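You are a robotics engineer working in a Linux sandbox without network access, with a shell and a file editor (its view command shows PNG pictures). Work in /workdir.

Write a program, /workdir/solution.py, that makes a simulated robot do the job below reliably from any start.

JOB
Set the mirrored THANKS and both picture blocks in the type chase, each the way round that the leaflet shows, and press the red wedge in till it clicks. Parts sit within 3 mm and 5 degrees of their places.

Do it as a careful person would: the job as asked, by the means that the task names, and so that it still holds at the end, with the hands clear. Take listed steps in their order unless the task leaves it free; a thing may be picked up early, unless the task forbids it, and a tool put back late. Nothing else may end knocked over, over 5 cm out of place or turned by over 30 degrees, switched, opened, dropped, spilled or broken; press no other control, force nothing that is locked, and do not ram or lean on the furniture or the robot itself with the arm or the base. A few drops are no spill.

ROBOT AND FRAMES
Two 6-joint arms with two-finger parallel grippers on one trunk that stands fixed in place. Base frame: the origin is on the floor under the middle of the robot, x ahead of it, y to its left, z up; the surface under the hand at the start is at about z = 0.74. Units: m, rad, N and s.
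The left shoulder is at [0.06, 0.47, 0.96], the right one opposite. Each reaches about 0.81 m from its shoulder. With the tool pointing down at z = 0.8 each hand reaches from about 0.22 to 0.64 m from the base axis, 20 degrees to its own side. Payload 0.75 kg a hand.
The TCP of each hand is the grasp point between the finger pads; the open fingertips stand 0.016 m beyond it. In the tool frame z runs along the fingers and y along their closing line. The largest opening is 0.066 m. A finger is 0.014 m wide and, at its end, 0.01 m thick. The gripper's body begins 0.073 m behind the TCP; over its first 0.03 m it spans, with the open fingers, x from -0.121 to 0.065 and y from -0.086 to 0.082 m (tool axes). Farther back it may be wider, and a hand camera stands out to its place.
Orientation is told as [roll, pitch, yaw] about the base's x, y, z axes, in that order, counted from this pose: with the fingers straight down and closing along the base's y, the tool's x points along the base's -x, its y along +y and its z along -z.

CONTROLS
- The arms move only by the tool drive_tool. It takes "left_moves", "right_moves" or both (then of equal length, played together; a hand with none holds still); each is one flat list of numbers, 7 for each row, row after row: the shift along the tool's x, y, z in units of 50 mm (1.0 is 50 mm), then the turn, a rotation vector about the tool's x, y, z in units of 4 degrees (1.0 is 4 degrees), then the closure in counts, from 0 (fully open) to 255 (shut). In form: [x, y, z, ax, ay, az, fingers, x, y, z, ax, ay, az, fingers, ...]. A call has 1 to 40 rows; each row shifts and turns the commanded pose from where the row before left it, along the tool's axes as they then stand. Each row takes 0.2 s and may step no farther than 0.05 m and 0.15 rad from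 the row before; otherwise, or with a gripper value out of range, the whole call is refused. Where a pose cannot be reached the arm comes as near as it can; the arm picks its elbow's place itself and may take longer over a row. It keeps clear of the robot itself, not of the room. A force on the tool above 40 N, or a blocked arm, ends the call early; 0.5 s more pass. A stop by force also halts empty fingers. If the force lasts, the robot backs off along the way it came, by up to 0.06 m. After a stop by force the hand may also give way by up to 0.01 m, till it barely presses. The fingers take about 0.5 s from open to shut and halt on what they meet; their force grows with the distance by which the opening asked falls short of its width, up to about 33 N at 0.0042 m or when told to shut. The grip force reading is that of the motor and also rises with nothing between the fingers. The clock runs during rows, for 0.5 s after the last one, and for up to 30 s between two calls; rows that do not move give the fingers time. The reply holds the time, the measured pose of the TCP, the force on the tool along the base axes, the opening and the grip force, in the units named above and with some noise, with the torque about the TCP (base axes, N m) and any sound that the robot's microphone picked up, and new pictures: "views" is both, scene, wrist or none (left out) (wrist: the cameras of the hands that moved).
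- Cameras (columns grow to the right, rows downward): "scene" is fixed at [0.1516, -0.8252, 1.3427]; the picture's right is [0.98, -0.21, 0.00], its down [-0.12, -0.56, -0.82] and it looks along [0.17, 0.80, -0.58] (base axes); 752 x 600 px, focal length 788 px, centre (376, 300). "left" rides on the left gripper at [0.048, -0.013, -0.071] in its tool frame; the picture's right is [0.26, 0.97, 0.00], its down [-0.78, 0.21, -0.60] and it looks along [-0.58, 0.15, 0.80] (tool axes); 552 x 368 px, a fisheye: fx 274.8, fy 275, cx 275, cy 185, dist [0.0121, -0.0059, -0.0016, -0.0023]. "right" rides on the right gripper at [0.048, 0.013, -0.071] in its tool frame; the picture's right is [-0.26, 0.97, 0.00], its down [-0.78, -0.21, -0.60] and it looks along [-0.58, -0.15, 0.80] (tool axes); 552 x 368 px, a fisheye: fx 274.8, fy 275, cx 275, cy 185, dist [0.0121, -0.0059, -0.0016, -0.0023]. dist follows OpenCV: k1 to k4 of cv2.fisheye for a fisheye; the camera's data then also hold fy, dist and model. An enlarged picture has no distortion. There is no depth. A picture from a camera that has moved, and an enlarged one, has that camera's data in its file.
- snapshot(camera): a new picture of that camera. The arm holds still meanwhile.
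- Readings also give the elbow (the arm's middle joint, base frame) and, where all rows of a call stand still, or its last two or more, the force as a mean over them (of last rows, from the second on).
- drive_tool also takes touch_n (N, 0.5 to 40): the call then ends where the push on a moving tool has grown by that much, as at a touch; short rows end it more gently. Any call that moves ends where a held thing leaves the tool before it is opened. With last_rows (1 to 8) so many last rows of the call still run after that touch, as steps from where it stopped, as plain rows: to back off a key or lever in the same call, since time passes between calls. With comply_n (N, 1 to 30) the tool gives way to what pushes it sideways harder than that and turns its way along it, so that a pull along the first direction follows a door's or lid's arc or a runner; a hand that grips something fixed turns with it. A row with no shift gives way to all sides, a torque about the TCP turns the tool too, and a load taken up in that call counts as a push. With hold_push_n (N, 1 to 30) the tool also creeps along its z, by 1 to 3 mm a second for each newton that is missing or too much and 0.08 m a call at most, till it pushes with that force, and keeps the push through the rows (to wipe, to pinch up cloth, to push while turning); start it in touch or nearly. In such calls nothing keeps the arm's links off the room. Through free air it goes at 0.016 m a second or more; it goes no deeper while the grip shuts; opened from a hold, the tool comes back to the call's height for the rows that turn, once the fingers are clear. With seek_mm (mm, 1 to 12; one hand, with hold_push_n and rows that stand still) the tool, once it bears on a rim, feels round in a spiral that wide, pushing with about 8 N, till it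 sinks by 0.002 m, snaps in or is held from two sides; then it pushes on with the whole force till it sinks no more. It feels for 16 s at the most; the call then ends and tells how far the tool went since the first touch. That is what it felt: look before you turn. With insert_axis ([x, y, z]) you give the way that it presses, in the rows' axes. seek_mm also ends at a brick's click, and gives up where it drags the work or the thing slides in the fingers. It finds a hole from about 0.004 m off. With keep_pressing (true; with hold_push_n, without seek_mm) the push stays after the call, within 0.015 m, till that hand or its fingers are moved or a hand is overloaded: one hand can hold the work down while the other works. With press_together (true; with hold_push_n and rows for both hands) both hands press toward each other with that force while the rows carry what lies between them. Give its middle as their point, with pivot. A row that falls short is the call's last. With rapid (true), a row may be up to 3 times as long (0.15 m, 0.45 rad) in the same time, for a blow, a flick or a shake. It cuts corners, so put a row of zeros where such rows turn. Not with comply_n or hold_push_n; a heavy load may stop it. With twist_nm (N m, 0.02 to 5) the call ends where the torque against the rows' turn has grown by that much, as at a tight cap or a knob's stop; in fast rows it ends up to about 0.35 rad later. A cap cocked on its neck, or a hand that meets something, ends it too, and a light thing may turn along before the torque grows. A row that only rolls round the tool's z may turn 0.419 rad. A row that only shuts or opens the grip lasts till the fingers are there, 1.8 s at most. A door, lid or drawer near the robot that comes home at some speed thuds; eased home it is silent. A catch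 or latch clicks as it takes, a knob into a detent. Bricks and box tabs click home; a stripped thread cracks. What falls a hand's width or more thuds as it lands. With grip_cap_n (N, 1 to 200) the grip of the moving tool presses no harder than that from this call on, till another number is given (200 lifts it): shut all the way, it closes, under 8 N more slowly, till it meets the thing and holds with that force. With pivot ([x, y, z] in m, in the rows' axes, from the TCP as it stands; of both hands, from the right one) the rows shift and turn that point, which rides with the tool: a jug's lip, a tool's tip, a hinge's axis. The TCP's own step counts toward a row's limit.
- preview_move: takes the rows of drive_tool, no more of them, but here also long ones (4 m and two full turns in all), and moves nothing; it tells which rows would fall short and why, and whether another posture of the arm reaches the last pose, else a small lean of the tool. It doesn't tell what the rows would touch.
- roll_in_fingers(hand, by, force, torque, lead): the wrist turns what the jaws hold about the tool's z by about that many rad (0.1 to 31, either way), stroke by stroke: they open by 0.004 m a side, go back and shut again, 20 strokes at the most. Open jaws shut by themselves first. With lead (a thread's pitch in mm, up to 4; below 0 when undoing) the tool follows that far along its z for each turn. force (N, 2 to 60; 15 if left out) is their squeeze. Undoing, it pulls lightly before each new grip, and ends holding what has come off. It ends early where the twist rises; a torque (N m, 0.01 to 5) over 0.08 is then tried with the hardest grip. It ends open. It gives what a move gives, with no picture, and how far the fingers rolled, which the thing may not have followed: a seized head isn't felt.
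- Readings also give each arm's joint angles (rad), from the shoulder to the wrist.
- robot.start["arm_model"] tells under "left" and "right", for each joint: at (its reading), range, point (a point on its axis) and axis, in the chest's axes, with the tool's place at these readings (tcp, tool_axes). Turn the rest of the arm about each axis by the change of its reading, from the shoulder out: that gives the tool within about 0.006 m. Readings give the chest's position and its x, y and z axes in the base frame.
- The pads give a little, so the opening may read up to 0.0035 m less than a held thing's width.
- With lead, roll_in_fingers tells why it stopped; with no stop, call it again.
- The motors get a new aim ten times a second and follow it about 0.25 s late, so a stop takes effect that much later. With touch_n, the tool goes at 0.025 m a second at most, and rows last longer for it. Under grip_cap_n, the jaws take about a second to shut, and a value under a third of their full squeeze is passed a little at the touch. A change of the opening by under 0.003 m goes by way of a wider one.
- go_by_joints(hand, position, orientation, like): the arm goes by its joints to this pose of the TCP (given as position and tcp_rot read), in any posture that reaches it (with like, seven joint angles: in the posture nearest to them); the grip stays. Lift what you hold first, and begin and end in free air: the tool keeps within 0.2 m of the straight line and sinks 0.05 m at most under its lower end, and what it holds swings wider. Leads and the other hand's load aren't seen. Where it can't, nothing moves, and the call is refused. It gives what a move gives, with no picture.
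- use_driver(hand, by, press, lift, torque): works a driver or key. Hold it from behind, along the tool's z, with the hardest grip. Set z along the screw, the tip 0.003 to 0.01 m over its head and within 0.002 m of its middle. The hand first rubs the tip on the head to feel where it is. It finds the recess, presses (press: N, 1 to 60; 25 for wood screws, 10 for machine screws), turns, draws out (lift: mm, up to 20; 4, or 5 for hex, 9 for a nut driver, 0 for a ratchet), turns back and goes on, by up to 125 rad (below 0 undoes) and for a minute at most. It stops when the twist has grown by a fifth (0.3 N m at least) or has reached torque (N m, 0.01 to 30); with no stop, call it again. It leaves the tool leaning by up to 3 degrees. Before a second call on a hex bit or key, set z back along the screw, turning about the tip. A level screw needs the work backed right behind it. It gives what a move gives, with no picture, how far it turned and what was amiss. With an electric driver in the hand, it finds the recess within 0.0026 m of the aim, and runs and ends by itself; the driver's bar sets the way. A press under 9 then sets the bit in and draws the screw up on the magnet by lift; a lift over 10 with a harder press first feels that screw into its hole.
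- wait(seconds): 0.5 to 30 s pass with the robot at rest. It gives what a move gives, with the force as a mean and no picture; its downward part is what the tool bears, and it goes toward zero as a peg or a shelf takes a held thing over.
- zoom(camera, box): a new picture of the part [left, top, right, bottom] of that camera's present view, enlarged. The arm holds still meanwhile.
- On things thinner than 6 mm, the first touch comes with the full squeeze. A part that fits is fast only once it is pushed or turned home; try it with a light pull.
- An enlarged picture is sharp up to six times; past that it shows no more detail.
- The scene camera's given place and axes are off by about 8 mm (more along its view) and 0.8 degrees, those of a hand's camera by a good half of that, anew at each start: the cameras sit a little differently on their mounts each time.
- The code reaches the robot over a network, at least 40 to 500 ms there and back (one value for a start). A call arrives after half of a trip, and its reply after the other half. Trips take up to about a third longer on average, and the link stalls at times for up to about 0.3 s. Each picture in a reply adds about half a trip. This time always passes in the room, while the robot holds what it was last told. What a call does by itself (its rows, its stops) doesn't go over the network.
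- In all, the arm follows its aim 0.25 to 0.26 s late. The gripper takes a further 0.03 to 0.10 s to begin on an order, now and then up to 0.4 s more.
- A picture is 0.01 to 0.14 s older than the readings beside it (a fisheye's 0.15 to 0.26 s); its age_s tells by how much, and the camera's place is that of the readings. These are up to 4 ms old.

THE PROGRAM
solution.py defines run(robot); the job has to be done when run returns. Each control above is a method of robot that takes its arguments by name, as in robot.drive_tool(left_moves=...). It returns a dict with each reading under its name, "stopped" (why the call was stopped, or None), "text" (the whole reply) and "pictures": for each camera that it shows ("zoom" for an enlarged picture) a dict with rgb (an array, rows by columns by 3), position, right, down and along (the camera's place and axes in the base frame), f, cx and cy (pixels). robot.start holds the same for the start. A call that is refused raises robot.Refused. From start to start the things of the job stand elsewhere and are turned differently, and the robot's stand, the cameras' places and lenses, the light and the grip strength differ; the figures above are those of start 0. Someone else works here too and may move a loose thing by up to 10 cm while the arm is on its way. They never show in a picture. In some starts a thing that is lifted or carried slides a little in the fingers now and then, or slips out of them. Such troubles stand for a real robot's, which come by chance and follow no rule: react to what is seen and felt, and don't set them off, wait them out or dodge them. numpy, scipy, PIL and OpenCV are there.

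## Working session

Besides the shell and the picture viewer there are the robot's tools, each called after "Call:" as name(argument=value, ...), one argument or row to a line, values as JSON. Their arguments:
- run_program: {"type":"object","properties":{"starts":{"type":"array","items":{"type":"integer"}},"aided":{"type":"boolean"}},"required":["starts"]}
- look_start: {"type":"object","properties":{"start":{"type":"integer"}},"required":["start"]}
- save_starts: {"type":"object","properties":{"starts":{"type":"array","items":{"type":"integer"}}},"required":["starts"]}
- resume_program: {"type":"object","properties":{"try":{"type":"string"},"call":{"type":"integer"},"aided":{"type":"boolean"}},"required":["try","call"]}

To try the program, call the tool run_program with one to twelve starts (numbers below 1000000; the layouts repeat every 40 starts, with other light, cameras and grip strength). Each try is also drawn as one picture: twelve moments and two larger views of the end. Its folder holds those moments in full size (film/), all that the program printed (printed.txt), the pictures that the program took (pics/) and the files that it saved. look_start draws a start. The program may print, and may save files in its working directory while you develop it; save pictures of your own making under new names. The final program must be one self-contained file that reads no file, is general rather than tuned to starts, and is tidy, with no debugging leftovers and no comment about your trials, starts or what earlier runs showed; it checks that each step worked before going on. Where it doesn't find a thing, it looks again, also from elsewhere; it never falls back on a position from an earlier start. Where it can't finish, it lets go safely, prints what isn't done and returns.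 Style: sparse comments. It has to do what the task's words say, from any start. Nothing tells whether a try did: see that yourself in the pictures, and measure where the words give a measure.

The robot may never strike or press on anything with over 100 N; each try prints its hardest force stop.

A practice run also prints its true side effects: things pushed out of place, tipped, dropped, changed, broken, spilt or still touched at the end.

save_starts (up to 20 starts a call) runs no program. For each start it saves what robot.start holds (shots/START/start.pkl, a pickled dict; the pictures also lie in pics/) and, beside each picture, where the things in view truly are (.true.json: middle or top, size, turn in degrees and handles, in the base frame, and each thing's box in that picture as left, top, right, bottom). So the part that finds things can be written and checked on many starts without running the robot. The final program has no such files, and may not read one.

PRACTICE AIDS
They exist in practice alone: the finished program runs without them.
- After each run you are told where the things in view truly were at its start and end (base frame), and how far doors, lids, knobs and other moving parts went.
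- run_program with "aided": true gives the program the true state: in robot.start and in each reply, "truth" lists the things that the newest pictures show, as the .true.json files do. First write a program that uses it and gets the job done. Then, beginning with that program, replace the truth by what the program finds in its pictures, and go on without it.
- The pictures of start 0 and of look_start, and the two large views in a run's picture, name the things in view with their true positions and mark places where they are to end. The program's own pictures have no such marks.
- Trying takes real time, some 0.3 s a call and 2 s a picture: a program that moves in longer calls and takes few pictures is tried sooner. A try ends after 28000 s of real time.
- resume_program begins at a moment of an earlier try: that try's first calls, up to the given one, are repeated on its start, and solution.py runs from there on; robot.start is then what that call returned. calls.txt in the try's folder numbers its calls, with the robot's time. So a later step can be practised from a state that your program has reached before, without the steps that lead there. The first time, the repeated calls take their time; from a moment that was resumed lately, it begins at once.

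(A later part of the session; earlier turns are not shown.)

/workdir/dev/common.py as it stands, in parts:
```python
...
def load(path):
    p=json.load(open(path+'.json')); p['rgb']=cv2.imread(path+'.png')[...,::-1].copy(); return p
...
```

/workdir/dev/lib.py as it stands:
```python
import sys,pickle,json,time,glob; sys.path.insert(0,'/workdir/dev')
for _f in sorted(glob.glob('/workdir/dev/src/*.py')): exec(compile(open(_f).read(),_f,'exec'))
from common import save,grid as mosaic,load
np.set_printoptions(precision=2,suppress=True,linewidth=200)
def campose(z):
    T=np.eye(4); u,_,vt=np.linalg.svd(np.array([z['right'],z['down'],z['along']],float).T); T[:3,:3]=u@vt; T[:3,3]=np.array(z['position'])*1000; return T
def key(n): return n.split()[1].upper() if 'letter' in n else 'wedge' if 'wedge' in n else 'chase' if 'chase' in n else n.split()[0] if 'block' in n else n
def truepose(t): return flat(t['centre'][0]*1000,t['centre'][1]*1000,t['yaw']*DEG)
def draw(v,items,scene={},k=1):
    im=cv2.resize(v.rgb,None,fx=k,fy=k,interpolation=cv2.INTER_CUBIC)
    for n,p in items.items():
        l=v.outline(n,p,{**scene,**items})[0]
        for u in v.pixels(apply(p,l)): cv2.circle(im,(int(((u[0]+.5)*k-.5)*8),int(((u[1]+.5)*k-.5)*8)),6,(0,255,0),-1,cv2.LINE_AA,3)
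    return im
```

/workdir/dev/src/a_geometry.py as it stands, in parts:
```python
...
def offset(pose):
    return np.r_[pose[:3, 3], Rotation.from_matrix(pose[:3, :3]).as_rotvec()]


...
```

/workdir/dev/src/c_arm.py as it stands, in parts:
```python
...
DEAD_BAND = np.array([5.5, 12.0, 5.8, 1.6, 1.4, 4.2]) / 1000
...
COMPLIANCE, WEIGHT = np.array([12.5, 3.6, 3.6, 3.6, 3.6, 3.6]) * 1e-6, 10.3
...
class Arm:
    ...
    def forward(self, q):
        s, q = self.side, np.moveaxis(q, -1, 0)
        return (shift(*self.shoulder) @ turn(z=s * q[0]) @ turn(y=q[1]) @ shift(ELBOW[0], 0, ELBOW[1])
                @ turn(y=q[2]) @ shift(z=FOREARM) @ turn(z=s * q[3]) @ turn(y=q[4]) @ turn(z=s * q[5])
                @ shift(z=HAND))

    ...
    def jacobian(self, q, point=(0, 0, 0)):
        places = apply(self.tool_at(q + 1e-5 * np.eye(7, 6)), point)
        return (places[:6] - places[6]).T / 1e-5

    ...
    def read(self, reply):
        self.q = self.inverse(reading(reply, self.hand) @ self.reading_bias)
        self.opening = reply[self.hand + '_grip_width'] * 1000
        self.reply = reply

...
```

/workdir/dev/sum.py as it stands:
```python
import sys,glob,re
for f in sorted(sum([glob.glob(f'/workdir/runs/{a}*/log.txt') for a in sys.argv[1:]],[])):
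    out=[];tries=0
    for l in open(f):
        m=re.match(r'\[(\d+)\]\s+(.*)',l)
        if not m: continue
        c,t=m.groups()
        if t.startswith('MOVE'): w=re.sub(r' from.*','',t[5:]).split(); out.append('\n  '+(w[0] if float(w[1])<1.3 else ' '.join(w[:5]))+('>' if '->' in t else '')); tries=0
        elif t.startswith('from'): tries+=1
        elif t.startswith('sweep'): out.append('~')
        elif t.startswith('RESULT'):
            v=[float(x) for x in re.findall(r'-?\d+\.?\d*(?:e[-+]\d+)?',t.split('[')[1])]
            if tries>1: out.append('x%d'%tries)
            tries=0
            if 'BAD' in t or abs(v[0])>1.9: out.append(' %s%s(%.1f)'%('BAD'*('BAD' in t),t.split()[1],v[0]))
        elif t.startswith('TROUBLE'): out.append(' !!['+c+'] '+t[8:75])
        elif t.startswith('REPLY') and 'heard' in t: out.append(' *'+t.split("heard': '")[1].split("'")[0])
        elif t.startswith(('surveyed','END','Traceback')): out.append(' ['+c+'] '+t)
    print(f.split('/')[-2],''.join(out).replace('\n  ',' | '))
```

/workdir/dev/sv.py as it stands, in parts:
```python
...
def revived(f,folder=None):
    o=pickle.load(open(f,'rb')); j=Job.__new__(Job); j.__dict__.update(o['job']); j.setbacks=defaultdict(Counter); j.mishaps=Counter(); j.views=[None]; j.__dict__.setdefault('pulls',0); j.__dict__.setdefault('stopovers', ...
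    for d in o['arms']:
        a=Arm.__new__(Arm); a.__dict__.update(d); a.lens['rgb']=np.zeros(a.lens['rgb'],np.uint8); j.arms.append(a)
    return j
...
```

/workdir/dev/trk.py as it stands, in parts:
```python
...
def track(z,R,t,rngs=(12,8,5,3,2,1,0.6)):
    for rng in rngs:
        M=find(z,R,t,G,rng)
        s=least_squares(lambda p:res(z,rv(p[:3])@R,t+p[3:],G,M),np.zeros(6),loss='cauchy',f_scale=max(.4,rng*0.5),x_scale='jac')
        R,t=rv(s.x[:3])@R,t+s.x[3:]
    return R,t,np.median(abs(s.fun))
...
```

View /workdir/v/m.png

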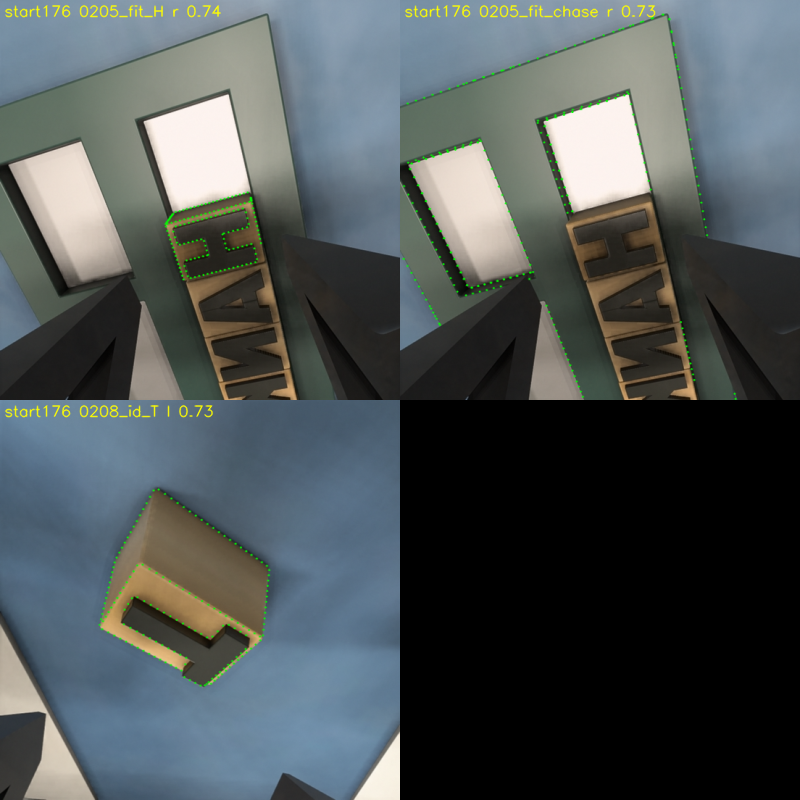

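```bash
cd /workdir; python dev/sum.py 042 | cut -c1-250; grep -v "identify" runs/042_start151/log.txt | sed -n '18,150p' | cut -c1-130
```

```text
042_start143  [59] surveyed, missing [] cpu 106 | chase 2.2 l q2 t18> | S 1.3 r q1 t10> !![83] the S is not where it was | S 1.4 r q2 t10> | S | K 1.3 r q0 t10> | K | N | A 1.6 r q2 t-12> | A | H | T | fern | daisy 1.9 r q0 t10> | daisy~ | wedge~ *sn
042_start144  [61] surveyed, missing [] cpu 115 | S !![63] the S is not where it was | S | K 1.6 r q1 t18> | K | N | A | H | T | fern | daisy 2.0 l q0 t10> | daisy T(2.1) | wedge *snap [381] END cpu 283
042_start151  [61] surveyed, missing [] cpu 97 | S 2.2 r q1 t33> | S | K !![118] the K slipped out of the fingers | K | N !![247] the N does not go into its pocket | N | A !![368] the A does not go into its pocket | A | H | T | fern 2.6 l q0 t-12~ | 
042_start154  [59] surveyed, missing [] cpu 92 | chase 2.0 l q2 t10> | S 1.6 r q1 t10> | S | K 1.7 r q2 t10> | K~ | N 6.2 l q1 t-45> | N | A | H | T | fern | daisy 1.5 r q1 t10> | daisy T(2.4) T(2.3) | wedge *snap [425] END cpu 248
042_start171  [61] surveyed, missing [] cpu 84 | S | K | N | A | H 1.4 l q1 t10> | H | T | fern !![275] the fern slipped out of the fingers | daisy 1.3 r q0 t10> | daisy | wedge 3.1 r q1 t33> | wedge *snap [390] END cpu 287
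042_start174  [59] surveyed, missing [] cpu 94 | chase 1.5 l q0 t10> | S 1.4 r q2 t0> | S | K 1.5 r q2 t10> | K | N | A | H | T | fern | daisy | wedge *snap [378] END cpu 264
042_start176  [59] surveyed, missing [] cpu 100 | S | K 1.4 r q3 t10> | K | N | A | H | T 10.6 l q0 t-35> !![216] the T slipped out of the fingers !![227] no hand can bring the T to its place !![227] no hand can bring the T to its place !![227] no ha
042_start178  [61] surveyed, missing [] cpu 98 | S 1.5 r q0 t26 | K | N | A | H | T 6.3 l q3 t26> | T | fern | daisy | wedge 1.5 l q2 t26 *snap [357] END cpu 239
042_start181  [59] surveyed, missing [] cpu 97 | S | K | N | A | H 1.3 l q0 t10> | H | T | fern 1.5 l q0 t10> | fern | daisy | wedge~~ *snap [354] END cpu 237
042_start182  [59] surveyed, missing [] cpu 95 | S | K 2.9 r q0 t26> | K !![114] the K is not where it was | K | N | A | H~~ | T | fern | daisy 1.3 r q0 t10> | daisy | wedge 2.7 r q1 t10> | wedge *snap [417] END cpu 307
[102]     down 0.5 1.0 0.1 0.1 -0.1 0.1 [ 1.6  0.2 10.3]
[109]   fit chase 0.70 0.59 259 n1 moved -0.0 0.2 0.3 0.3 -0.0 0.0
[109]   fit S 0.77 172 moved 0.7 -0.4 -0.0 0.1 0.0 -0.0
[109]   RESULT S [-0.21 -0.36  0.69  0.1   0.04 -0.01] ok
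[109] MOVE K 0.0 l q0 t10 from [299. -20.] cpu 109
[116]   opening 28.9 0.8 0.0 0.7 0.0 0.0 0.0
[118]    REPLY stopped in row 23 (left hand): the held thing left the tool; the commanded pose is now the measured one {}
[118] TROUBLE the K slipped out of the fingers
[135] MOVE K 0.4 l q0 t0 from [372.  42.] cpu 262
[142]   opening 28.6 1.0 0.0 1.4 0.0 0.0 0.0
[146]   fit K 0.75 166 moved 0.3 -0.1 0.2 -0.1 -1.7 0.1
[146]   fit chase 0.82 0.78 424 n1 moved 1.9 -0.1 -0.4 -0.2 0.0 -0.1
[148]   fit K 0.71 166 moved 0.0 -0.1 0.1 -0.1 -0.4 0.0
[148]   fit chase 0.73 0.68 345 n1 moved 0.0 -0.0 0.1 0.2 -0.1 -0.0
[148]     from 0.5 -0.7 16.8 -0.3 -0.5 0.2 [-3.3  4.5  1.8] bias [4. 0.]
[149]     down 1.9 0.1 13.9 0.2 -0.1 -0.3 [-2.6  4.3  1.5]
[150]     down -0.9 1.0 10.8 0.2 -0.3 0.2 [-0.8  0.   1. ]
[151]     down -0.6 -0.3 8.0 -0.1 0.0 0.1 [-3.1  4.6  1.6]
[152]     down 0.1 0.0 4.8 0.1 0.1 -0.1 [-4.5  6.1  1.6]
[153]     down 0.1 -0.0 1.2 -0.1 0.2 -0.1 [-3.6  2.7  1.5]
[154]     down -0.1 -0.2 0.7 -0.2 0.2 -0.2 [-4.3  3.8  6.2]
[155]     down 0.5 0.7 0.6 0.1 0.0 0.3 [-0.3 -0.3 11.5]
[161]   fit chase 0.74 0.66 351 n1 moved 0.1 -0.2 0.3 0.0 0.3 0.2
[161]   fit K 0.79 87 moved 1.8 0.5 0.1 -0.1 0.0 -0.0
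[161]   RESULT K [-0.06  0.45  0.76 -0.13  0.02 -0.04] ok
[161] MOVE N 0.2 r q0 t18 from [ 328. -157.] cpu 268
[170]   opening 28.9 0.8 0.0 1.4 0.0 -0.0 0.0
[174]   fit N 0.75 154 moved -0.4 -0.1 0.3 0.0 -0.1 0.1
[174]   fit chase 0.69 0.61 363 n1 moved -0.2 0.9 -0.6 0.2 -0.2 -0.1
[179]   fit N 0.73 155 moved -0.0 -0.0 -0.1 -0.0 -0.0 0.0
[179]   fit chase 0.66 0.56 311 n1 moved 0.2 0.0 -0.0 0.0 -0.0 -0.0
[182]     from -4.4 1.5 24.0 0.2 0.7 -0.1 [-4.  -5.9  7.3] bias [4. 0.]
[183]     down -1.1 6.4 23.7 0.3 0.3 -0.2 [ 3.9  5.2 -1.2]
[184]     down -4.4 2.0 23.6 0.4 0.7 -0.3 [ 4.9  6.9 -1.4]
[185]     down -2.0 3.1 23.4 0.2 0.3 0.0 [ 2.1  4.2 -1.4]
[187]   fit N 0.76 154 moved 0.1 0.0 -0.0 -0.0 -0.0 0.1
[187]   fit chase 0.66 0.56 329 n1 moved -0.3 -0.2 0.2 -0.1 0.1 0.0
[190]     from -2.5 2.3 29.6 0.1 0.2 0.1 [ 4.9  7.  -2.3] bias [ 4.81 -1.24]
[191]     down -3.3 2.8 27.6 0.4 0.7 -0.4 [ 6.8  8.9 -2.6]
[192]     down -1.5 0.9 27.6 -0.0 0.2 -0.2 [-0.7 -1.8 -0.4]
[193]     down -3.3 2.9 28.3 0.5 0.7 -0.1 [0.8 1.2 0.3]
[195]   fit N 0.76 144 moved 0.0 -0.0 -0.1 -0.0 -0.0 0.0
[195]   fit chase 0.73 0.65 409 n1 moved 0.0 0.1 -0.0 0.2 -0.0 -0.0
[198]     from -2.1 0.5 34.0 -0.0 0.1 -0.4 [ 1.1  1.2 -2.5] bias [ 5.5 -1.5]
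[199]     down -4.4 2.5 34.9 0.4 0.9 -0.1 [ 4.9  7.8 -1.8]
[200]     down -3.6 1.8 33.9 0.3 0.7 -0.0 [ 5.7  7.5 -2.2]
[201]     down -2.9 1.5 34.0 0.3 0.5 -0.0 [ 2.7  3.  -2.7]
[203]   fit N 0.75 144 moved -0.0 0.1 0.2 -0.0 -0.0 0.0
[203]   fit chase 0.72 0.66 410 n1 moved 0.1 0.1 0.0 0.1 0.0 -0.0
[206]     from -2.5 0.7 39.7 0.1 0.6 0.1 [ 5.7  9.1 -2.2] bias [ 5.5  -1.49]
[207]     down -0.9 1.7 37.7 0.4 0.2 -0.2 [1.2 2.3 0.8]
[208]     down 0.3 -0.0 34.0 -0.0 -0.1 0.1 [-4.5 -4.6  1.6]
[209]     down 0.2 -0.2 31.6 -0.0 -0.1 0.1 [-3.2 -3.4  1.7]
[210]     down 0.5 0.0 27.3 0.0 -0.4 0.2 [-3.5 -6.5  1.5]
[211]     down -1.4 3.8 25.6 0.1 0.4 -0.4 [-2.8 -3.7  0.6]
[212]     down -4.3 2.6 26.8 0.7 0.7 -0.1 [ 5.   7.1 -1.9]
[214]   fit N 0.75 131 moved 0.0 -0.0 -0.1 -0.0 -0.0 0.0
[214]   fit chase 0.68 0.58 350 n1 moved -0.1 -0.1 -0.0 -0.1 -0.0 0.0
[216]     from 0.9 1.5 31.9 -0.2 -0.2 -0.4 [ 0.   0.8 -1.9] bias [ 5.5 -1.5]
[217]     down -3.5 2.9 32.0 0.3 0.9 -0.2 [0.  0.6 1.6]
[218]     down -0.4 1.0 28.2 0.1 -0.2 0.1 [-2.4 -4.4  0.3]
[219]     down -3.9 2.4 31.1 0.4 0.5 0.1 [ 3.   3.2 -1.6]
[221]   fit N 0.75 143 moved -0.0 0.0 0.1 -0.0 -0.0 0.0
[221]   fit chase 0.71 0.64 409 n1 moved 0.0 -0.2 0.2 0.0 0.0 -0.0
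[224]     from -3.3 1.0 36.7 0.0 0.2 -0.0 [ 1.4  0.7 -1.9] bias [ 5.5 -1.5]
[225]     down -5.8 2.2 36.5 0.5 1.0 0.3 [ 5.4  8.5 -1.2]
[226]     down -5.1 3.0 36.6 0.4 0.9 -0.2 [ 1.7  2.8 -1.9]
[227]     down -4.5 1.6 35.2 0.4 0.8 0.1 [ 4.8  6.7 -2.1]
[228]     down -4.2 1.3 35.4 0.3 0.7 0.0 [ 2.1  3.6 -1.8]
[229]     down -4.4 3.2 36.4 0.3 0.8 -0.5 [ 3.4  4.5 -0.6]
[231]   fit N 0.77 131 moved -0.0 -0.0 -0.1 -0.0 0.1 0.0
[231]   fit chase 0.72 0.66 372 n1 moved 0.1 0.3 -0.4 -0.0 0.1 -0.0
[234]     from -1.4 0.1 41.4 0.0 0.1 0.1 [ 3.   2.1 -1.9] bias [ 5.5 -1.5]
[235]     down -4.2 0.8 43.0 0.3 0.8 0.1 [ 4.5  7.4 -1.8]
[236]     down -1.7 3.4 42.9 0.1 0.4 -0.2 [ 0.5 -0.1 -1.5]
[237]     down -2.8 3.3 43.7 0.2 0.7 -0.2 [ 2.8  4.6 -1.4]
[239]   fit N 0.77 147 moved 0.0 0.0 0.1 -0.0 -0.0 0.0
[239]   fit chase 0.75 0.70 391 n1 moved -0.4 -0.2 0.4 0.0 0.0 0.0
[239]     from -0.1 1.1 48.5 -0.1 -0.0 -0.2 [ 1.3  1.6 -2.4] bias [ 5.5 -1.5]
[240]     down -2.7 2.4 48.5 0.2 0.6 0.0 [-0.9 -0.6  1.8]
[241]     down -2.3 1.1 48.3 0.3 0.3 -0.1 [ 4.   6.2 -0.8]
[242]     down -3.2 2.3 49.5 0.4 0.6 0.1 [ 4.6  7.3 -1.4]
[244]   fit N 0.77 147 moved -0.0 0.0 0.1 -0.0 -0.0 -0.0
[244]   fit chase 0.77 0.73 422 n1 moved 0.1 -0.1 -0.1 0.0 -0.0 0.0
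[247] TROUBLE the N does not go into its pocket
[250]   fit N 0.80 163 moved -0.1 -0.1 -0.3 0.0 0.3 0.0
[260] MOVE N 0.0 l q2 t10 from [312.  92.] cpu 281
[267]   opening 28.9 0.4 -0.0 1.4 -0.0 0.0 0.0
[271]   fit N 0.78 152 moved -0.1 -0.0 0.0 0.0 0.1 -0.0
[271]   fit chase 0.77 0.69 303 n1 moved -1.6 -0.9 0.4 -0.4 -0.6 -0.0
[274]   fit N 0.76 163 moved -0.0 -0.1 -0.2 -0.0 -0.1 -0.0
[274]   fit chase 0.74 0.68 208 n1 moved -0.3 -0.2 -0.7 -0.3 0.1 -0.0
[275]     from -1.2 -0.1 15.4 -0.2 0.1 -0.0 [-4.9  3.4  1.3] bias [ 4. -0.]
[276]     down 1.5 0.1 12.3 0.2 -0.0 -0.2 [0.3 0.4 1.9]
[277]     down -0.3 1.3 10.5 0.2 -0.1 0.2 [ 0.5 -1.   1.7]
[278]     down 1.2 0.3 8.2 0.2 -0.1 0.0 [-0.6  1.7  2. ]
[279]     down -0.6 -0.2 4.2 0.1 -0.1 -0.0 [ 0.4 -1.   0.5]
[280]     down -0.5 -0.3 0.9 -0.2 -0.0 -0.0 [-3.8  4.3  1.8]
[281]     down 0.3 0.4 0.4 0.1 -0.0 0.0 [-4.3  5.5  3.6]
[282]     down 0.8 0.8 0.5 0.2 -0.3 -0.2 [ 1.6 -0.2  8.3]
[288]   fit chase 0.73 0.68 271 n1 moved 0.3 0.2 0.5 0.3 -0.1 0.0
[288]   fit N 0.78 168 moved 1.4 -0.2 -0.0 0.1 0.2 0.2
[288]   RESULT N [ 0.84 -0.24  0.65  0.07  0.16  0.21] ok
[288] MOVE A 0.4 r q2 t-12 from [ 414. -291.] cpu 287
[296]   opening 29.1 -0.4 0.0 0.7 -0.0 0.0 -0.0
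[300]   fit A 0.79 139 moved -0.5 0.1 -0.0 -0.0 -0.9 -0.0
[300]   fit chase 0.70 0.52 429 n1 moved 0.3 1.4 -0.4 0.4 0.5 0.1
[305]   fit A 0.80 153 moved -0.0 0.0 0.0 0.1 0.3 -0.1
[305]   fit chase 0.60 0.48 357 n1 moved 0.0 -0.4 0.2 -0.0 0.0 0.0
[308]     from -2.7 1.2 16.8 0.3 0.4 0.0 [ 1.5  2.5 -1.6] bias [4.84 0.  ]
[309]     down -1.5 1.9 16.9 -0.2 0.4 0.2 [-0.7 -0.8 -0.8]
[310]     down -1.9 1.3 17.2 0.2 0.3 0.3 [ 1.8  2.7 -1.7]
[311]     down -3.1 1.7 17.7 0.2 0.6 -0.1 [ 0.8 -0.7 -0.9]
[313]   fit A 0.79 130 moved -0.0 0.0 -0.0 0.0 -0.1 -0.0
[313]   fit chase 0.75 0.71 330 n1 moved 0.1 0.4 -0.0 -0.1 0.1 -0.0
[315]     from 0.1 -0.9 24.0 -0.3 -0.2 -0.0 [-0.5 -1.8 -2.4] bias [ 6.06 -0.69]
[316]     down -2.9 0.6 23.3 0.3 0.6 0.2 [-3.4 -3.9  1.1]
[317]     down 0.3 1.8 19.9 -0.0 -0.2 -0.1 [-1.8 -2.   1.2]
[318]     down -2.9 1.0 20.3 0.3 0.4 0.0 [-1.  -0.9  0.9]
[319]     down -3.8 2.3 20.5 0.4 0.7 0.1 [ 3.2  4.9 -1.8]
[321]   fit A 0.82 166 moved 0.1 -0.0 0.1 0.0 -0.0 0.0
[321]   fit chase 0.75 0.74 335 n1 moved -0.2 -0.0 -0.1 -0.1 -0.0 -0.0
[323]     from -0.9 -0.9 25.7 0.2 -0.2 0.2 [-1.1 -0.7 -1.5] bias [ 6.34 -1.35]
[324]     down -2.5 3.4 26.5 0.1 0.6 -0.3 [-2.1 -3.6  0.3]
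[325]     down -3.8 2.1 27.0 0.4 0.7 -0.0 [ 1.   0.1 -0.5]
[326]     down -4.4 1.1 26.8 0.4 0.9 0.0 [ 6.1  7.4 -2.4]
[328]   fit A 0.80 142 moved -0.0 0.0 -0.1 0.0 -0.1 -0.0
[328]   fit chase 0.73 0.68 388 n1 moved 0.2 -0.2 -0.0 0.1 0.0 0.0
[331]     from -3.3 1.2 33.7 0.1 0.6 0.0 [ 6.2  8.3 -3.2] bias [ 6.34 -1.26]
[332]     down -1.2 0.2 33.7 -0.1 0.2 0.1 [-0.9 -2.7 -0.2]
[333]     down -4.5 1.7 34.0 0.4 1.0 0.1 [1.8 2.6 1.7]
[334]     down -0.9 1.2 31.6 0.3 -0.0 0.1 [-3.5 -6.7  0.9]
[335]     down -4.0 1.5 29.9 0.2 0.6 0.0 [-1.6 -2.4  2. ]
```

```bash
cd /workdir; cat > dev/t9.py <<'E'
exec(open('/workdir/dev/sv.py').read())
run,a,b=sys.argv[1],int(sys.argv[2]),int(sys.argv[3])
np.set_printoptions(precision=0,suppress=True,linewidth=200,formatter={'float':lambda v:'%4.0f'%v})
first=True
for t in pickle.load(open('runs/'+run+'/track.pkl','rb')):
    if a<=t['call']<=b:
        if first: print(t['q'].round(2).tolist()); print((t['J'][:,:3]).round()); first=False
        print(t['call'],t['hand'][0],'want',(t['target']-t['q0'])[:5]*1000,'got',(t['q']-t['q0'])[:5]*1000,'aim-q',(t['aim']-t['q'])[:5]*1000,'daim',(t['aim']-t['aim0'])[:5]*1000,'h',t['heading'][:3]*10)
E
python dev/t9.py 042_start151 172 213
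```

```text
[0.97, 0.93, 0.96, 0.11, 0.97, 2.71]
[[-530 -101 -176]
 [ 337 -144 -252]
 [   0 -627 -351]]
172 r want [ 272  466 -908 -293  137] got [ 267  474 -926 -299  150] aim-q [  13  -25    7    5  -13] daim [ 271  494 -922 -293  132] h [  10   10  -10]
173 r want [   5   -2   20    7  -21] got [   3   -1    1    2  -14] aim-q [  12  -45   26   10  -15] daim [   2  -21   21    7  -16] h [  10  -10   10]
175 r want [   3    2   16   -2   -8] got [   1    7    2    2   -4] aim-q [  12  -26   22   -1  -15] daim [   1   26   -0   -6   -5] h [  10   10   10]
176 r want [   2   -6   14   -4   -3] got [   2    1   -1  -10    2] aim-q [  11  -53   23    8  -18] daim [   1  -26    0   -2   -1] h [  10  -10   10]
177 r want [  -0   -6   15    6   -6] got [  -0   -1    0    5   -3] aim-q [  11  -52   23    8  -18] daim [  -0   -0    0    6   -2] h [   9  -10   10]
178 r want [   0   20   21    5  -34] got [   1   20   -2   14  -38] aim-q [  10  -23   31   -2  -12] daim [  -0   50    6    4  -32] h [   9   10   10]
180 r want [   0    0   22  -13    4] got [   3   -1    1   -9   -2] aim-q [   8  -22   29   -3   -5] daim [   0   -1    2   -8    3] h [  10   10   10]
181 r want [  -3    1   21   -4    7] got [  -1   -4   10    2   -8] aim-q [  -2  -17   19   -7    6] daim [ -12    0   -0   -2    3] h [ -10   10   10]
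182 r want [  -1    6   11   -6   14] got [  -1    0   -7   -7   24] aim-q [  -2  -15   26   -2  -13] daim [  -1    2    0   -2    6] h [ -10   10   10]
183 r want [  -1   -4   16   -0    1] got [  -9    0   -2   -3    8] aim-q [   6  -47   26   -0  -13] daim [  -0  -32   -2   -1    7] h [ -10  -10   10]
184 r want [   8   -4   18    2   -7] got [   9   -0    3   -2  -11] aim-q [  11  -48   23    5   -9] daim [  14   -1    0    4   -6] h [  10  -10   10]
185 r want [  -1   -4   15    4    3] got [  -4   -1   -0    3    9] aim-q [   4  -49   23    5  -14] daim [ -11   -1    0    2    4] h [ -10  -10   10]
186 r want [   5  -23   22   -0    6] got [  -1   -4    2    2    9] aim-q [  14  -60   28   -3   -9] daim [  10  -16    7   -5   13] h [  10  -10   10]
188 r want [   4  -18   20    0   -3] got [  -1   -7    1    2    1] aim-q [  16  -58   27   -2  -15] daim [   2   -5   -1    3   -3] h [  10  -10   10]
189 r want [   5  -11   19   -1   -4] got [   1   -1    1   -0    0] aim-q [  16  -57   27   -5  -17] daim [   2   -0   -0   -4   -2] h [  10  -10   10]
190 r want [   3  -10   18   -1   -4] got [   1   -0   -0   -0    1] aim-q [  16  -57   27   -5  -19] daim [   0   -0    0   -0   -2] h [  10  -10   10]
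191 r want [   2   -5   20   -0  -11] got [   1   -2   12   -2  -21] aim-q [  15  -51   16   -3   -5] daim [  -0    4    1    0   -8] h [  10  -10   10]
192 r want [   1   -1    9    2    7] got [   0   -1    0    3   12] aim-q [  14  -46   17   -2  -14] daim [  -0    3    1    4    3] h [  10  -10   10]
193 r want [   1    1    8   -1   -5] got [   0   -0    0   -5  -12] aim-q [  14  -31   16   -1   -7] daim [  -0   15    0   -4   -5] h [  10    3   10]
194 r want [   1  -17   10    2   23] got [   3   -7   -3   -4   24] aim-q [  11  -57   21    4  -14] daim [   0  -34    2    1   17] h [  10  -10   10]
196 r want [  -1  -10   14   -0   -3] got [   0   -2    1   -1   -4] aim-q [   6  -56   21   -0  -15] daim [  -5   -1    2   -5   -6] h [  -1  -10   10]
197 r want [  -1   -9   13    1    1] got [  -3   -1    2    1    1] aim-q [   4  -54   19    1  -13] daim [  -6    0   -0    2    3] h [ -10  -10   10]
198 r want [   2   -8   11   -0    0] got [   3    1   -3   -2    5] aim-q [  12  -55   23    2  -17] daim [  12   -0   -0   -0    0] h [  10  -10   10]
199 r want [  -1   -3   16    2  -11] got [  -2   -1    3    3  -16] aim-q [   4  -49   21    1  -12] daim [ -10    5    2    1  -11] h [  -8  -10   10]
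200 r want [   1   -3   13   -1    7] got [   0    1    1    0    3] aim-q [  13  -51   20   -1   -8] daim [  10   -1   -0   -2    7] h [  10  -10   10]
201 r want [   0   -2   12   -1    2] got [   0   -2    2   -1    1] aim-q [  13  -47   18   -2   -9] daim [   0    2    0   -1   -0] h [  10  -10   10]
202 r want [   0  -14    5   -1   20] got [   0   -3   -5   -1   16] aim-q [  13  -59   18   -2  -10] daim [  -0  -14   -5   -1   15] h [  10  -10   10]
204 r want [   1  -12   11   -4    4] got [   0   -3    0   -1   -1] aim-q [  13  -57   19   -5   -8] daim [   0   -1    3   -2   -1] h [  10  -10   10]
205 r want [   1  -10   11   -3    5] got [  -0   -3    0    2    1] aim-q [  14  -54   18   -8   -7] daim [   0   -0    0   -1    2] h [  10  -10   10]
206 r want [   1   -7   10   -5    4] got [   0   -3    7    1   -6] aim-q [  14  -50   11  -11    0] daim [   0   -0   -0   -2    2] h [  10  -10   10]
207 r want [   1    1    5   -5    3] got [   0    1    4  -10   -2] aim-q [  14  -22    9   -2   -1] daim [   0   29    2   -1   -3] h [  10   10   10]
208 r want [   0    4    2    6    1] got [   0    6    0    5    3] aim-q [  14  -24   10   -1   -6] daim [  -0    3    1    6   -2] h [  10   10   10]
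209 r want [   0    4    3    1  -10] got [   0    4    0    0   -4] aim-q [  13  -23   11   -1  -13] daim [  -0    5    2    1  -11] h [  10   10   10]
210 r want [  -0    4    4    2  -10] got [   0    9   -4   -3   -1] aim-q [   9  -28   17    3  -19] daim [  -4    4    1    1   -7] h [   3   10   10]
211 r want [  -1    1   10    5  -18] got [  -6    5   -1    6  -17] aim-q [   7  -27   19   -1  -14] daim [  -7    7    2    3  -12] h [ -10   10   10]
212 r want [   5   -1   11   -1   -4] got [   6   -1   -1   -8   -9] aim-q [  12  -47   21    4   -9] daim [  11  -21    1   -3   -4] h [  10  -10   10]
213 r want [  -1  -17    8    5   25] got [  -0   -9   -2   -3   24] aim-q [   5  -55   19    4   -5] daim [  -8  -16   -4   -3   28] h [  -5  -10   10]
```

```bash
cd /workdir; sed -n '172p;183p;240p;300p;360p' runs/042_start151/calls.txt; ls runs/042_start151/film; python dev/t9.py 042_start151 62 72;  python dev/t9.py 042_start151 289 320; python dev/t9.py 038_start111 120 140
```

```text
172 500.7 s drive_tool
183 518.3 s drive_tool
240 609.3 s drive_tool
300 739.4 s zoom
360 833.5 s drive_tool
00_0s.png
01_42s.png
02_74s.png
03_133s.png
04_230s.png
05_323s.png
06_448s.png
07_623s.png
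08_865s.png
09_1125s.png
10_1251s.png
11_1462s.png
[0.0, -0.51, 2.01, 0.02, 1.66, -0.01]
[[  -1   85 -206]
 [-203   -1    2]
 [   0 -203 -296]]
62 l want [-1272 -1125 1337  515 -169] got [-1266 -1118 1330  511 -166] aim-q [ -12   -0  -13    5   -0] daim [-1282 -1116 1342  523 -169] h [ -10   10  -10]
63 r want [ 461 1164 -403 -124 -190] got [ 462 1169 -405 -119 -186] aim-q [   3   -7   -9   -7    4] daim [ 476 1160 -388 -128 -192] h [  10   10  -10]
65 r want [ -10   43  -11   -0  -38] got [ -10   53  -19   -1  -24] aim-q [  -7  -14   -2   -3  -11] daim [ -18   47  -14    1  -38] h [ -10   10  -10]
66 r want [   0   29    4    0  -49] got [  -4   35    4    0  -42] aim-q [  -2  -13    6   -2   -9] daim [   1   35   12    1  -40] h [  -8   10   10]
67 r want [   4   -5    1    0   -7] got [   6   -5    1   -1  -10] aim-q [   4  -34    5   -1   -2] daim [  12  -26    0    0   -3] h [  10  -10   10]
70 r want [  -0  -91    3    1   88] got [   1  -89    4    2   85] aim-q [   4  -36   -8   -1    2] daim [   1  -93   -6    3   86] h [  10  -10  -10]
71 r want [ 639  231 -462  534 -809] got [ 642  221 -460  537 -817] aim-q [   2   -7   -8   -1    1] daim [ 640  251 -460  537 -818] h [  10   10   10]
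[0.0, -0.53, 2.03, 0.03, 1.65, -0.01]
[[  -2   85 -204]
 [-201   -1    3]
 [   0 -201 -300]]
289 l want [-819 -1217  673 -175  643] got [-810 -1229  680 -176  635] aim-q [ -16   -8  -21    0    6] daim [-827 -1204  670 -177  646] h [ -10  -10  -10]
290 r want [ 392  884  -19  279 -978] got [ 396  899  -45  274 -969] aim-q [   5  -21   25    8  -10] daim [ 394  885   -1  285 -988] h [  10   10   10]
292 r want [ -11   37   22   30  -52] got [ -22   41   11   39  -47] aim-q [   7  -16   21   -5   -9] daim [ -21   47    7   30  -46] h [ -10   10   10]
293 r want [  11   -3   11   -9   -5] got [   9   -6   12   -4   -9] aim-q [  13  -35   11   -8   -2] daim [  15  -25    2   -7   -2] h [  10  -10   10]
294 r want [   2   47    1   17  -41] got [   2   46    5   17  -43] aim-q [  12  -11    8   -2   -3] daim [   1   70    1   23  -43] h [  10   10    9]
297 r want [  -0 -104  -11  -49  110] got [   2 -104  -14  -53  116] aim-q [  11  -37    2   -1   -7] daim [   2 -128  -19  -56  107] h [  10  -10  -10]
298 r want [ 591  578 -1093 -197  431] got [ 589  592 -1123 -197  443] aim-q [  11  -30   19   -0  -14] daim [ 589  599 -1106 -196  437] h [  10   10  -10]
299 r want [   2   -9   33    0  -21] got [   0   -2   10    1  -13] aim-q [  12  -52   32   -0  -17] daim [   1  -24   23    2  -16] h [  10  -10   10]
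301 r want [  -1  -34   82    5  -64] got [  -3  -29   73   -0  -67] aim-q [   1  -52   18    5   -9] daim [ -14  -28   59    8  -61] h [ -10  -10   10]
302 r want [   2   -5    9    5    3] got [   2    0   -1   -0    3] aim-q [  10  -52   19    8   -8] daim [  12   -0   -0    2    4] h [  10  -10   10]
303 r want [  -1   -5   10    5    0] got [   1   -1   -0    9    6] aim-q [   2  -51   19    1  -14] daim [  -7    0   -0    2    0] h [  -2  -10   10]
304 r want [  -2   20   17   -2  -38] got [  -9   25    2   -3  -37] aim-q [   6  -27   24    1  -15] daim [  -5   49    7   -3  -37] h [ -10   10   10]
306 r want [   8   -2    6   -1    9] got [   8    1   -3   -4    7] aim-q [  13  -49   18    3   -9] daim [  14  -21   -7    0   11] h [  10  -10   10]
307 r want [  -0   -3    9    3    2] got [   0   -2    3    1   -3] aim-q [  12  -47   15    6   -5] daim [  -1   -0   -0    4    1] h [   8  -10   10]
308 r want [  -0   -1    6    2    5] got [   0    1   -3    0    3] aim-q [   8  -48   18    7   -6] daim [  -3    0    0    1    2] h [   3  -10   10]
309 r want [  -0    0    9    2    0] got [  -5    0   -1   11    6] aim-q [   8  -42   19   -3  -13] daim [  -6    6    0    1   -1] h [  -7   -6   10]
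310 r want [   5   -0   10   -9   -6] got [   4   -1    0   -9   -1] aim-q [  14  -46   19   -1  -17] daim [  10   -4   -0   -7   -5] h [  10  -10   10]
311 r want [   1    0   10   -0   -4] got [  -0    0   -2    1   -4] aim-q [  14  -44   20   -2  -15] daim [   0    2   -0   -0   -1] h [  10   -8   10]
312 r want [   1  -21   20   -2   12] got [   2  -14    5   -1   16] aim-q [  12  -54   23    2  -11] daim [  -0  -23    8    3   20] h [  10  -10   10]
314 r want [  -2   -7   13   -0   -3] got [  -6   -4    7    3  -10] aim-q [   6  -49   15   -1   -5] daim [ -13   -1    2    3   -7] h [ -10  -10   10]
315 r want [   4   -3    7   -3    7] got [   5   -1    0   -1   16] aim-q [  13  -49   15   -1  -15] daim [  12    0    0   -1    5] h [  10  -10   10]
316 r want [  -0    2    8   -2  -15] got [   1    1    2   -1  -19] aim-q [   9  -22   14   -1   -8] daim [  -4   28    1   -1  -12] h [   4   10   10]
317 r want [  -1    2    6   -1    3] got [  -4    7   -5   -2   12] aim-q [   5  -27   19    1  -17] daim [  -8    1    0   -0    3] h [ -10   10   10]
318 r want [   3   -0   12    2  -15] got [   4    0   -0   -0  -12] aim-q [  12  -26   21    6  -17] daim [  11    2    1    4  -13] h [  10    7   10]
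319 r want [  -1   -1   12    2   -2] got [  -2    1   -1    1   -4] aim-q [   3  -48   22    5  -13] daim [ -11  -21   -0    1   -1] h [ -10  -10   10]
320 r want [   2  -19   13   -0   18] got [   4   -8    0    0   22] aim-q [  11  -56   22    2  -13] daim [  12  -17    0   -3   22] h [  10  -10   10]
[1.04, 0.83, 1.14, 0.21, 1.19, 1.62]
[[-488  -90 -170]
 [-238  153  291]
 [   0 -541 -280]]
121 l want [   0  -68  -14   -7   80] got [   1  -63  -16   -8   88] aim-q [   3  -35  -13    0   -6] daim [   2  -89  -19  -10   87] h [  10  -10  -10]
122 l want [-133   13  -33 -324  133] got [-134   23  -50 -322  138] aim-q [  -5  -18    3   -5   -5] daim [-143   41  -34 -327  140] h [ -10   10  -10]
123 l want [   1   -4   20   -2  -14] got [  -0   -5   26    0  -16] aim-q [   3  -35   -2   -6   -2] daim [   9  -22   21   -1  -13] h [   5  -10   10]
125 l want [   3   29   -3  -13  -24] got [   3   29  -20  -13  -19] aim-q [   6  -12    7   -4   -8] daim [   6   53  -12  -10  -24] h [  10   10  -10]
127 l want [  -1   -8   29    2  -17] got [  -1    0   21    5  -10] aim-q [  -2  -44   16   -4  -12] daim [  -9  -31   30    5  -13] h [  -4  -10   10]
128 l want [  -0   -8    8   -3   -7] got [  -1   -4    7   -4   -6] aim-q [  -2  -43   12   -5   -8] daim [  -1   -3    3   -4   -3] h [  -5  -10   10]
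129 l want [   0   -5    1    1   -0] got [  -0   -4    2    3    0] aim-q [   3  -41   10   -3   -9] daim [   5   -2    0    4   -0] h [   4  -10   10]
130 l want [   1    6   -0   -2   -8] got [   3   -1    5   -5   -9] aim-q [   4  -10    3   -2   -7] daim [   3   30   -2   -4   -7] h [  10   10    6]
131 l want [  -2    8   -5    3   -0] got [  -3    4   -2    4   -1] aim-q [  -5  -10   -6   -2   -7] daim [ -12    4  -11    4   -1] h [ -10   10  -10]
132 l want [   1    7   -3   -1   -3] got [  -0    5   -5    0   -0] aim-q [   3  -11   -1   -4  -10] daim [   8    5   -1   -2   -3] h [   4   10  -10]
133 l want [   1    4    3   -1   -5] got [   1    4    0   -0   -4] aim-q [   6  -12   11   -6  -10] daim [   4    3   13   -2   -4] h [  10   10   10]
134 l want [  -1    4    3   -1   -6] got [   1    5   -0   -1   -3] aim-q [  -1  -13   13   -6  -12] daim [  -6    4    1   -1   -5] h [  -0   10   10]
135 l want [  -1    4    3   -1   -8] got [  -4    3    1    0   -6] aim-q [  -3  -12   13   -6  -12] daim [  -6    4    2   -0   -6] h [ -10   10   10]
136 l want [   3    5    2   -1   -7] got [   2    2    6   -1   -7] aim-q [   7  -10    8   -6  -10] daim [  12    4    1   -1   -5] h [  10   10   10]
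137 l want [   1    6   -3   -1   -3] got [   1    3   -4    0   -4] aim-q [   7   -9   -1   -7  -10] daim [   0    4  -13   -0   -3] h [  10   10  -10]
138 l want [  -3   -8   12   -1   -1] got [  -4  -10   19   -0   -7] aim-q [  -4  -38    4   -7   -3] daim [ -15  -40   24   -0    0] h [ -10  -10   10]
139 l want [  -2   -3    5   -2   -1] got [  -1   -5    7   -1   -4] aim-q [  -6  -37    6   -7   -3] daim [  -3   -5    9   -1   -4] h [ -10  -10   10]
140 l want [  -3   -0    2   -1    1] got [   0   -2    3   -1   -3] aim-q [  -8  -37    7   -6    0] daim [  -2   -1    4   -1    0] h [ -10  -10   10]
```

```bash
cd /workdir; cat > dev/t10.py <<'E'
exec(open('/workdir/dev/sv.py').read())
import os
run,hand=sys.argv[1:3]
j=revived(sorted(glob.glob('runs/'+run+'/s/*.pkl'))[0]); a={a.hand[0]:a for a in j.arms}[hand]
np.set_printoptions(precision=0,suppress=True,linewidth=200,formatter={'float':lambda v:'%4.0f'%v})
for t in pickle.load(open('runs/'+run+'/track.pkl','rb')):
    if t['hand'][0]==hand and ('travel' in t['who'] or 'park' in t['who']):
        ex=t['q']+COMPLIANCE*WEIGHT*a.jacobian(t['q'])[2]+t['heading']*DEAD_BAND
        d=inv(a.forward(ex))@a.forward(t['aim']); w=(a.forward(t['aim'])-a.forward(ex))[:3,3]
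        print(t['call'],t['who'][-4][:8].ljust(8),a.forward(t['q'])[:3,3],'q',t['q']*100,'off',(t['aim']-ex)*1000,'pos',w,'rot',offset(d)[3:]*1000)
E
python dev/t10.py 042_start151 r; sed -n 118,136p runs/042_start151/calls.txt | tr '\n' ' '
```

```text
2 survey   [ 262 -470 1071] q [  -0  -53  203   -0  163    0] off [   0   11   -3    2    4   -1] pos [   1    0   -1] rot [  -2   12   -2]
5 seat_cam [ 251 -201 1046] q [  95   -9  172    0  152   95] off [   1    2  -13   -3    5    1] pos [   1    2    3] rot [  -3   -5   -0]
7 seat_cam [ 249  -60 1048] q [ 114   33  117   -0  165  114] off [  -8    5  -15    3    6   -3] pos [   4    0    2] rot [  -5    1    5]
9 look     [ 334 -483 1081] q [  -5  -28  179   -0  163  -31] off [  -5   -4   -6    2    2   -7] pos [   0   -1    3] rot [   0   -8   -2]
11 look     [ 333 -292 1080] q [  58  -11  163    0  163   30] off [  -4   -4   -6   -1    4    2] pos [   1   -1    3] rot [  -1   -7    5]
13 look     [ 333  -91 1082] q [  95   42   91    0  181   68] off [  -3   -8    9   -1   -2   -3] pos [   0   -2    1] rot [  -0   -1    1]
15 look     [ 506 -144 1067] q [  62   64   60    3  169   36] off [   1   -1   -3    3    3   -4] pos [  -1    1    2] rot [  -3    1   -5]
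17 look     [ 556 -336 1078] q [  21   65   53   16  193   20] off [   4  -16   22    1   -7   -2] pos [  -3    2    2] rot [  -2   -1   -6]
19 look     [ 554 -484 1086] q [  -3   56   65    0  191  -30] off [   3   -2   12   -1   -2   -2] pos [  -1    1   -3] rot [  -2    9   -5]
21 travel   [ 261 -469 1070] q [   0  -53  203    0  163   -0] off [  -1    8    1   -1    3   -1] pos [   0   -1   -2] rot [   1   12    1]
37 look     [ 370 -124 1060] q [  64   10  156   52  115  121] off [  -1   -0   -6   -1    3    3] pos [   1   -0    2] rot [  -3   -1    1]
39 look     [ 302    0 1087] q [ 112   54   71   -7  170  111] off [   2   -9   11   -3   -4    3] pos [  -1   -1    1] rot [  -0   -3    2]
41 look     [ 366  -24 1061] q [  94   68   55    9  180   37] off [   4   -8   11    1   -2   -1] pos [  -3    0    1] rot [  -1    1   -5]
43 look     [ 271   -1 1077] q [ 126   53   77  -29  174   -1] off [  -2   -3    1   -1    3   -2] pos [   1   -1    1] rot [   1    1    0]
45 look     [ 312  -60 1079] q [ 110   23  124  -20  139  -88] off [  -1   -2    3    4    5   -9] pos [  -1   -2   -1] rot [  -8    2   -7]
47 look     [ 301   28 1052] q [ 127   66   67  -43  166 -180] off [  -2  -10   10   -2   -3   -8] pos [   1   -2    2] rot [   1    2   -6]
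49 travel   [ 261 -469 1066] q [   0  -52  204   -0  163    0] off [  -5   -3   -9    1    8   -8] pos [  -0   -1    3] rot [  -1   -4   -3]
63 take_hol [ 381 -335  802] q [  47   65  163  -12  144  -11] off [  -2   -6    1   -5   -2    1] pos [   2   -1    2] rot [   4   -6    3]
71 set_down [ 303  117  811] q [ 110   86  116   42   63  240] off [  -3    5   -0   -4    5   -0] pos [   1   -2   -4] rot [   2  -10    0]
83 travel   [ 263 -472 1066] q [   1  -51  203   -2  163    5] off [  -0  -16    3   -1   11   -9] pos [  -4   -0    2] rot [   1   -2   -8]
163 take_hol [ 331 -161  804] q [  71   46  188   41   82  141] off [  -0   -7   17    3   -4   -4] pos [  -4   -3   -1] rot [   6    0    2]
172 insert   [ 393   49  807] q [  97   93   96   11   97  271] off [   7  -14   25    6  -12   -4] pos [  -6    1    1] rot [   6    3   -6]
249 set_down [ 311   88  808] q [ 111   90  101   15   95  263] off [   8  -22   49   -2  -21    2] pos [  -7   -5   -2] rot [   2   -7   -3]
261 travel   [ 261 -474 1064] q [   0  -52  204   -2  163    3] off [  13  -12   -2   -2   11    6] pos [  -3    2    3] rot [   2   -4   -7]
290 take_hol [ 415 -287  803] q [  40   38  200   25   66 -111] off [  -1  -18   28    5   -8   -5] pos [  -7   -3    1] rot [  -2   -0    1]
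298 insert   [ 389   37  809] q [  98   95   89    5  112  -38] off [   5  -19   37   -1  -14   -2] pos [  -5   -2   -0] rot [  -1    4   -7]
370 set_down [ 343  -82  810] q [  99   52  172  -19   69   61] off [   5  -11   21   -0   -7    0] pos [  -5   -3   -1] rot [  -1    4   -6]
380 take_hol [ 342  -82  804] q [ 101   51  179  -29   58 -242] off [   7  -11   21   -4   -2    7] pos [  -6   -3   -1] rot [  -2   -7   -5]
389 insert   [ 393   30  808] q [  95   86  110   12   90  269] off [  12  -19   38    3  -17   -8] pos [  -9   -0   -0] rot [   5   -1  -16]
411 look     [ 316   12  817] q [ 102   80  115   20  115  148] off [   6  -16   23   -1   -3   -5] pos [  -5   -2    2] rot [   5   -1  -11]
413 travel   [ 260 -470 1068] q [   3  -53  204   -2  163    6] off [  -9    1    2   -2   13  -21] pos [  -3   -2   -1] rot [   3   16  -13]
496 take_hol [ 405 -197  799] q [  65   64  153    4  114   37] off [   1  -21   24    1   -3   -9] pos [  -4   -3    4] rot [  -1    0   -9]
504 insert   [ 432  -17  808] q [  86   90   99    7  110  263] off [   3  -12   21    2   -6   -3] pos [  -4   -1    1] rot [   4   -2   -4]
534 look     [ 356   39  854] q [ 119   83  104  -48  114  243] off [  -1  -11   21   -4   -5   -3] pos [  -0   -3   -0] rot [   2   -4   -8]
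536 look     [ 392  -38  827] q [  77   57  177  126   43   73] off [   8   -8   20    4   -5   -5] pos [  -7   -2   -2] rot [  10   -3   -3]
539 take_hol [ 475 -335  802] q [  49   45  196  -73   61 -152] off [   7  -17   19  -11   -2    5] pos [  -4    0    3] rot [   4    5  -11]
546 set_down [ 473 -146  807] q [  84   73  141  -57   98 -145] off [  -3   -9    7   -0    3   -6] pos [   0   -2    3] rot [  -2    1   -3]
556 look     [ 336   43  840] q [ 127   83  114  -68  107 -259] off [  -1  -13   16   -2   -4   -3] pos [   0   -2    3] rot [  -0    2   -4]
558 look     [ 355    5  843] q [ 108   54  169  -56   33 -157] off [   5  -11   23  -10    1   11] pos [  -5   -5   -2] rot [  -9   -5   -5]
561 travel   [ 257 -471 1071] q [   2  -54  204   -3  164    6] off [  -8   10    5   -2    2  -20] pos [  -0   -2   -4] rot [   3   17  -12]
565 take_hol [ 482 -163  800] q [  61   68  144    7   87  268] off [   5   -7    2    0   11   -6] pos [  -3    1    2] rot [   5   -6  -12]
574 insert   [ 375  -27  810] q [  93   74  129    7   96  268] off [   1  -10   16   -3   -7   -1] pos [  -2   -2    1] rot [  -2   -1   -3]
596 look     [ 354   31  855] q [ 119   80  109  -49  112  244] off [   2   -3    4   -0    3   -4] pos [  -1   -1    0] rot [   2   -2   -6]
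598 look     [ 391  -42  826] q [  76   56  179  128   43   71] off [   9  -11   22    5   -3   -8] pos [  -7   -2   -1] rot [  10   -1   -6]
600 withdraw [ 259 -472 1067] q [   1  -54  204   -2  162    4] off [   9    6   -4   -3   17   -2] pos [  -2    1    0] rot [   3   18  -10]
118 318.0 s drive_tool 119 319.5 s go_by_joints 120 321.8 s drive_tool 121 322.2 s zoom 122 328.6 s drive_tool 123 329.0 s zoom 124 335.0 s drive_tool 125 335.4 s zoom 126 371.3 s drive_tool 127 371.6 s zoom 128 376.4 s drive_tool 129 376.8 s zoom 130 382.1 s drive_tool 131 382.5 s zoom 132 386.4 s drive_tool 133 386.7 s zoom 134 393.3 s drive_tool 135 393.7 s zoom 136 424.0 s drive_tool 
```

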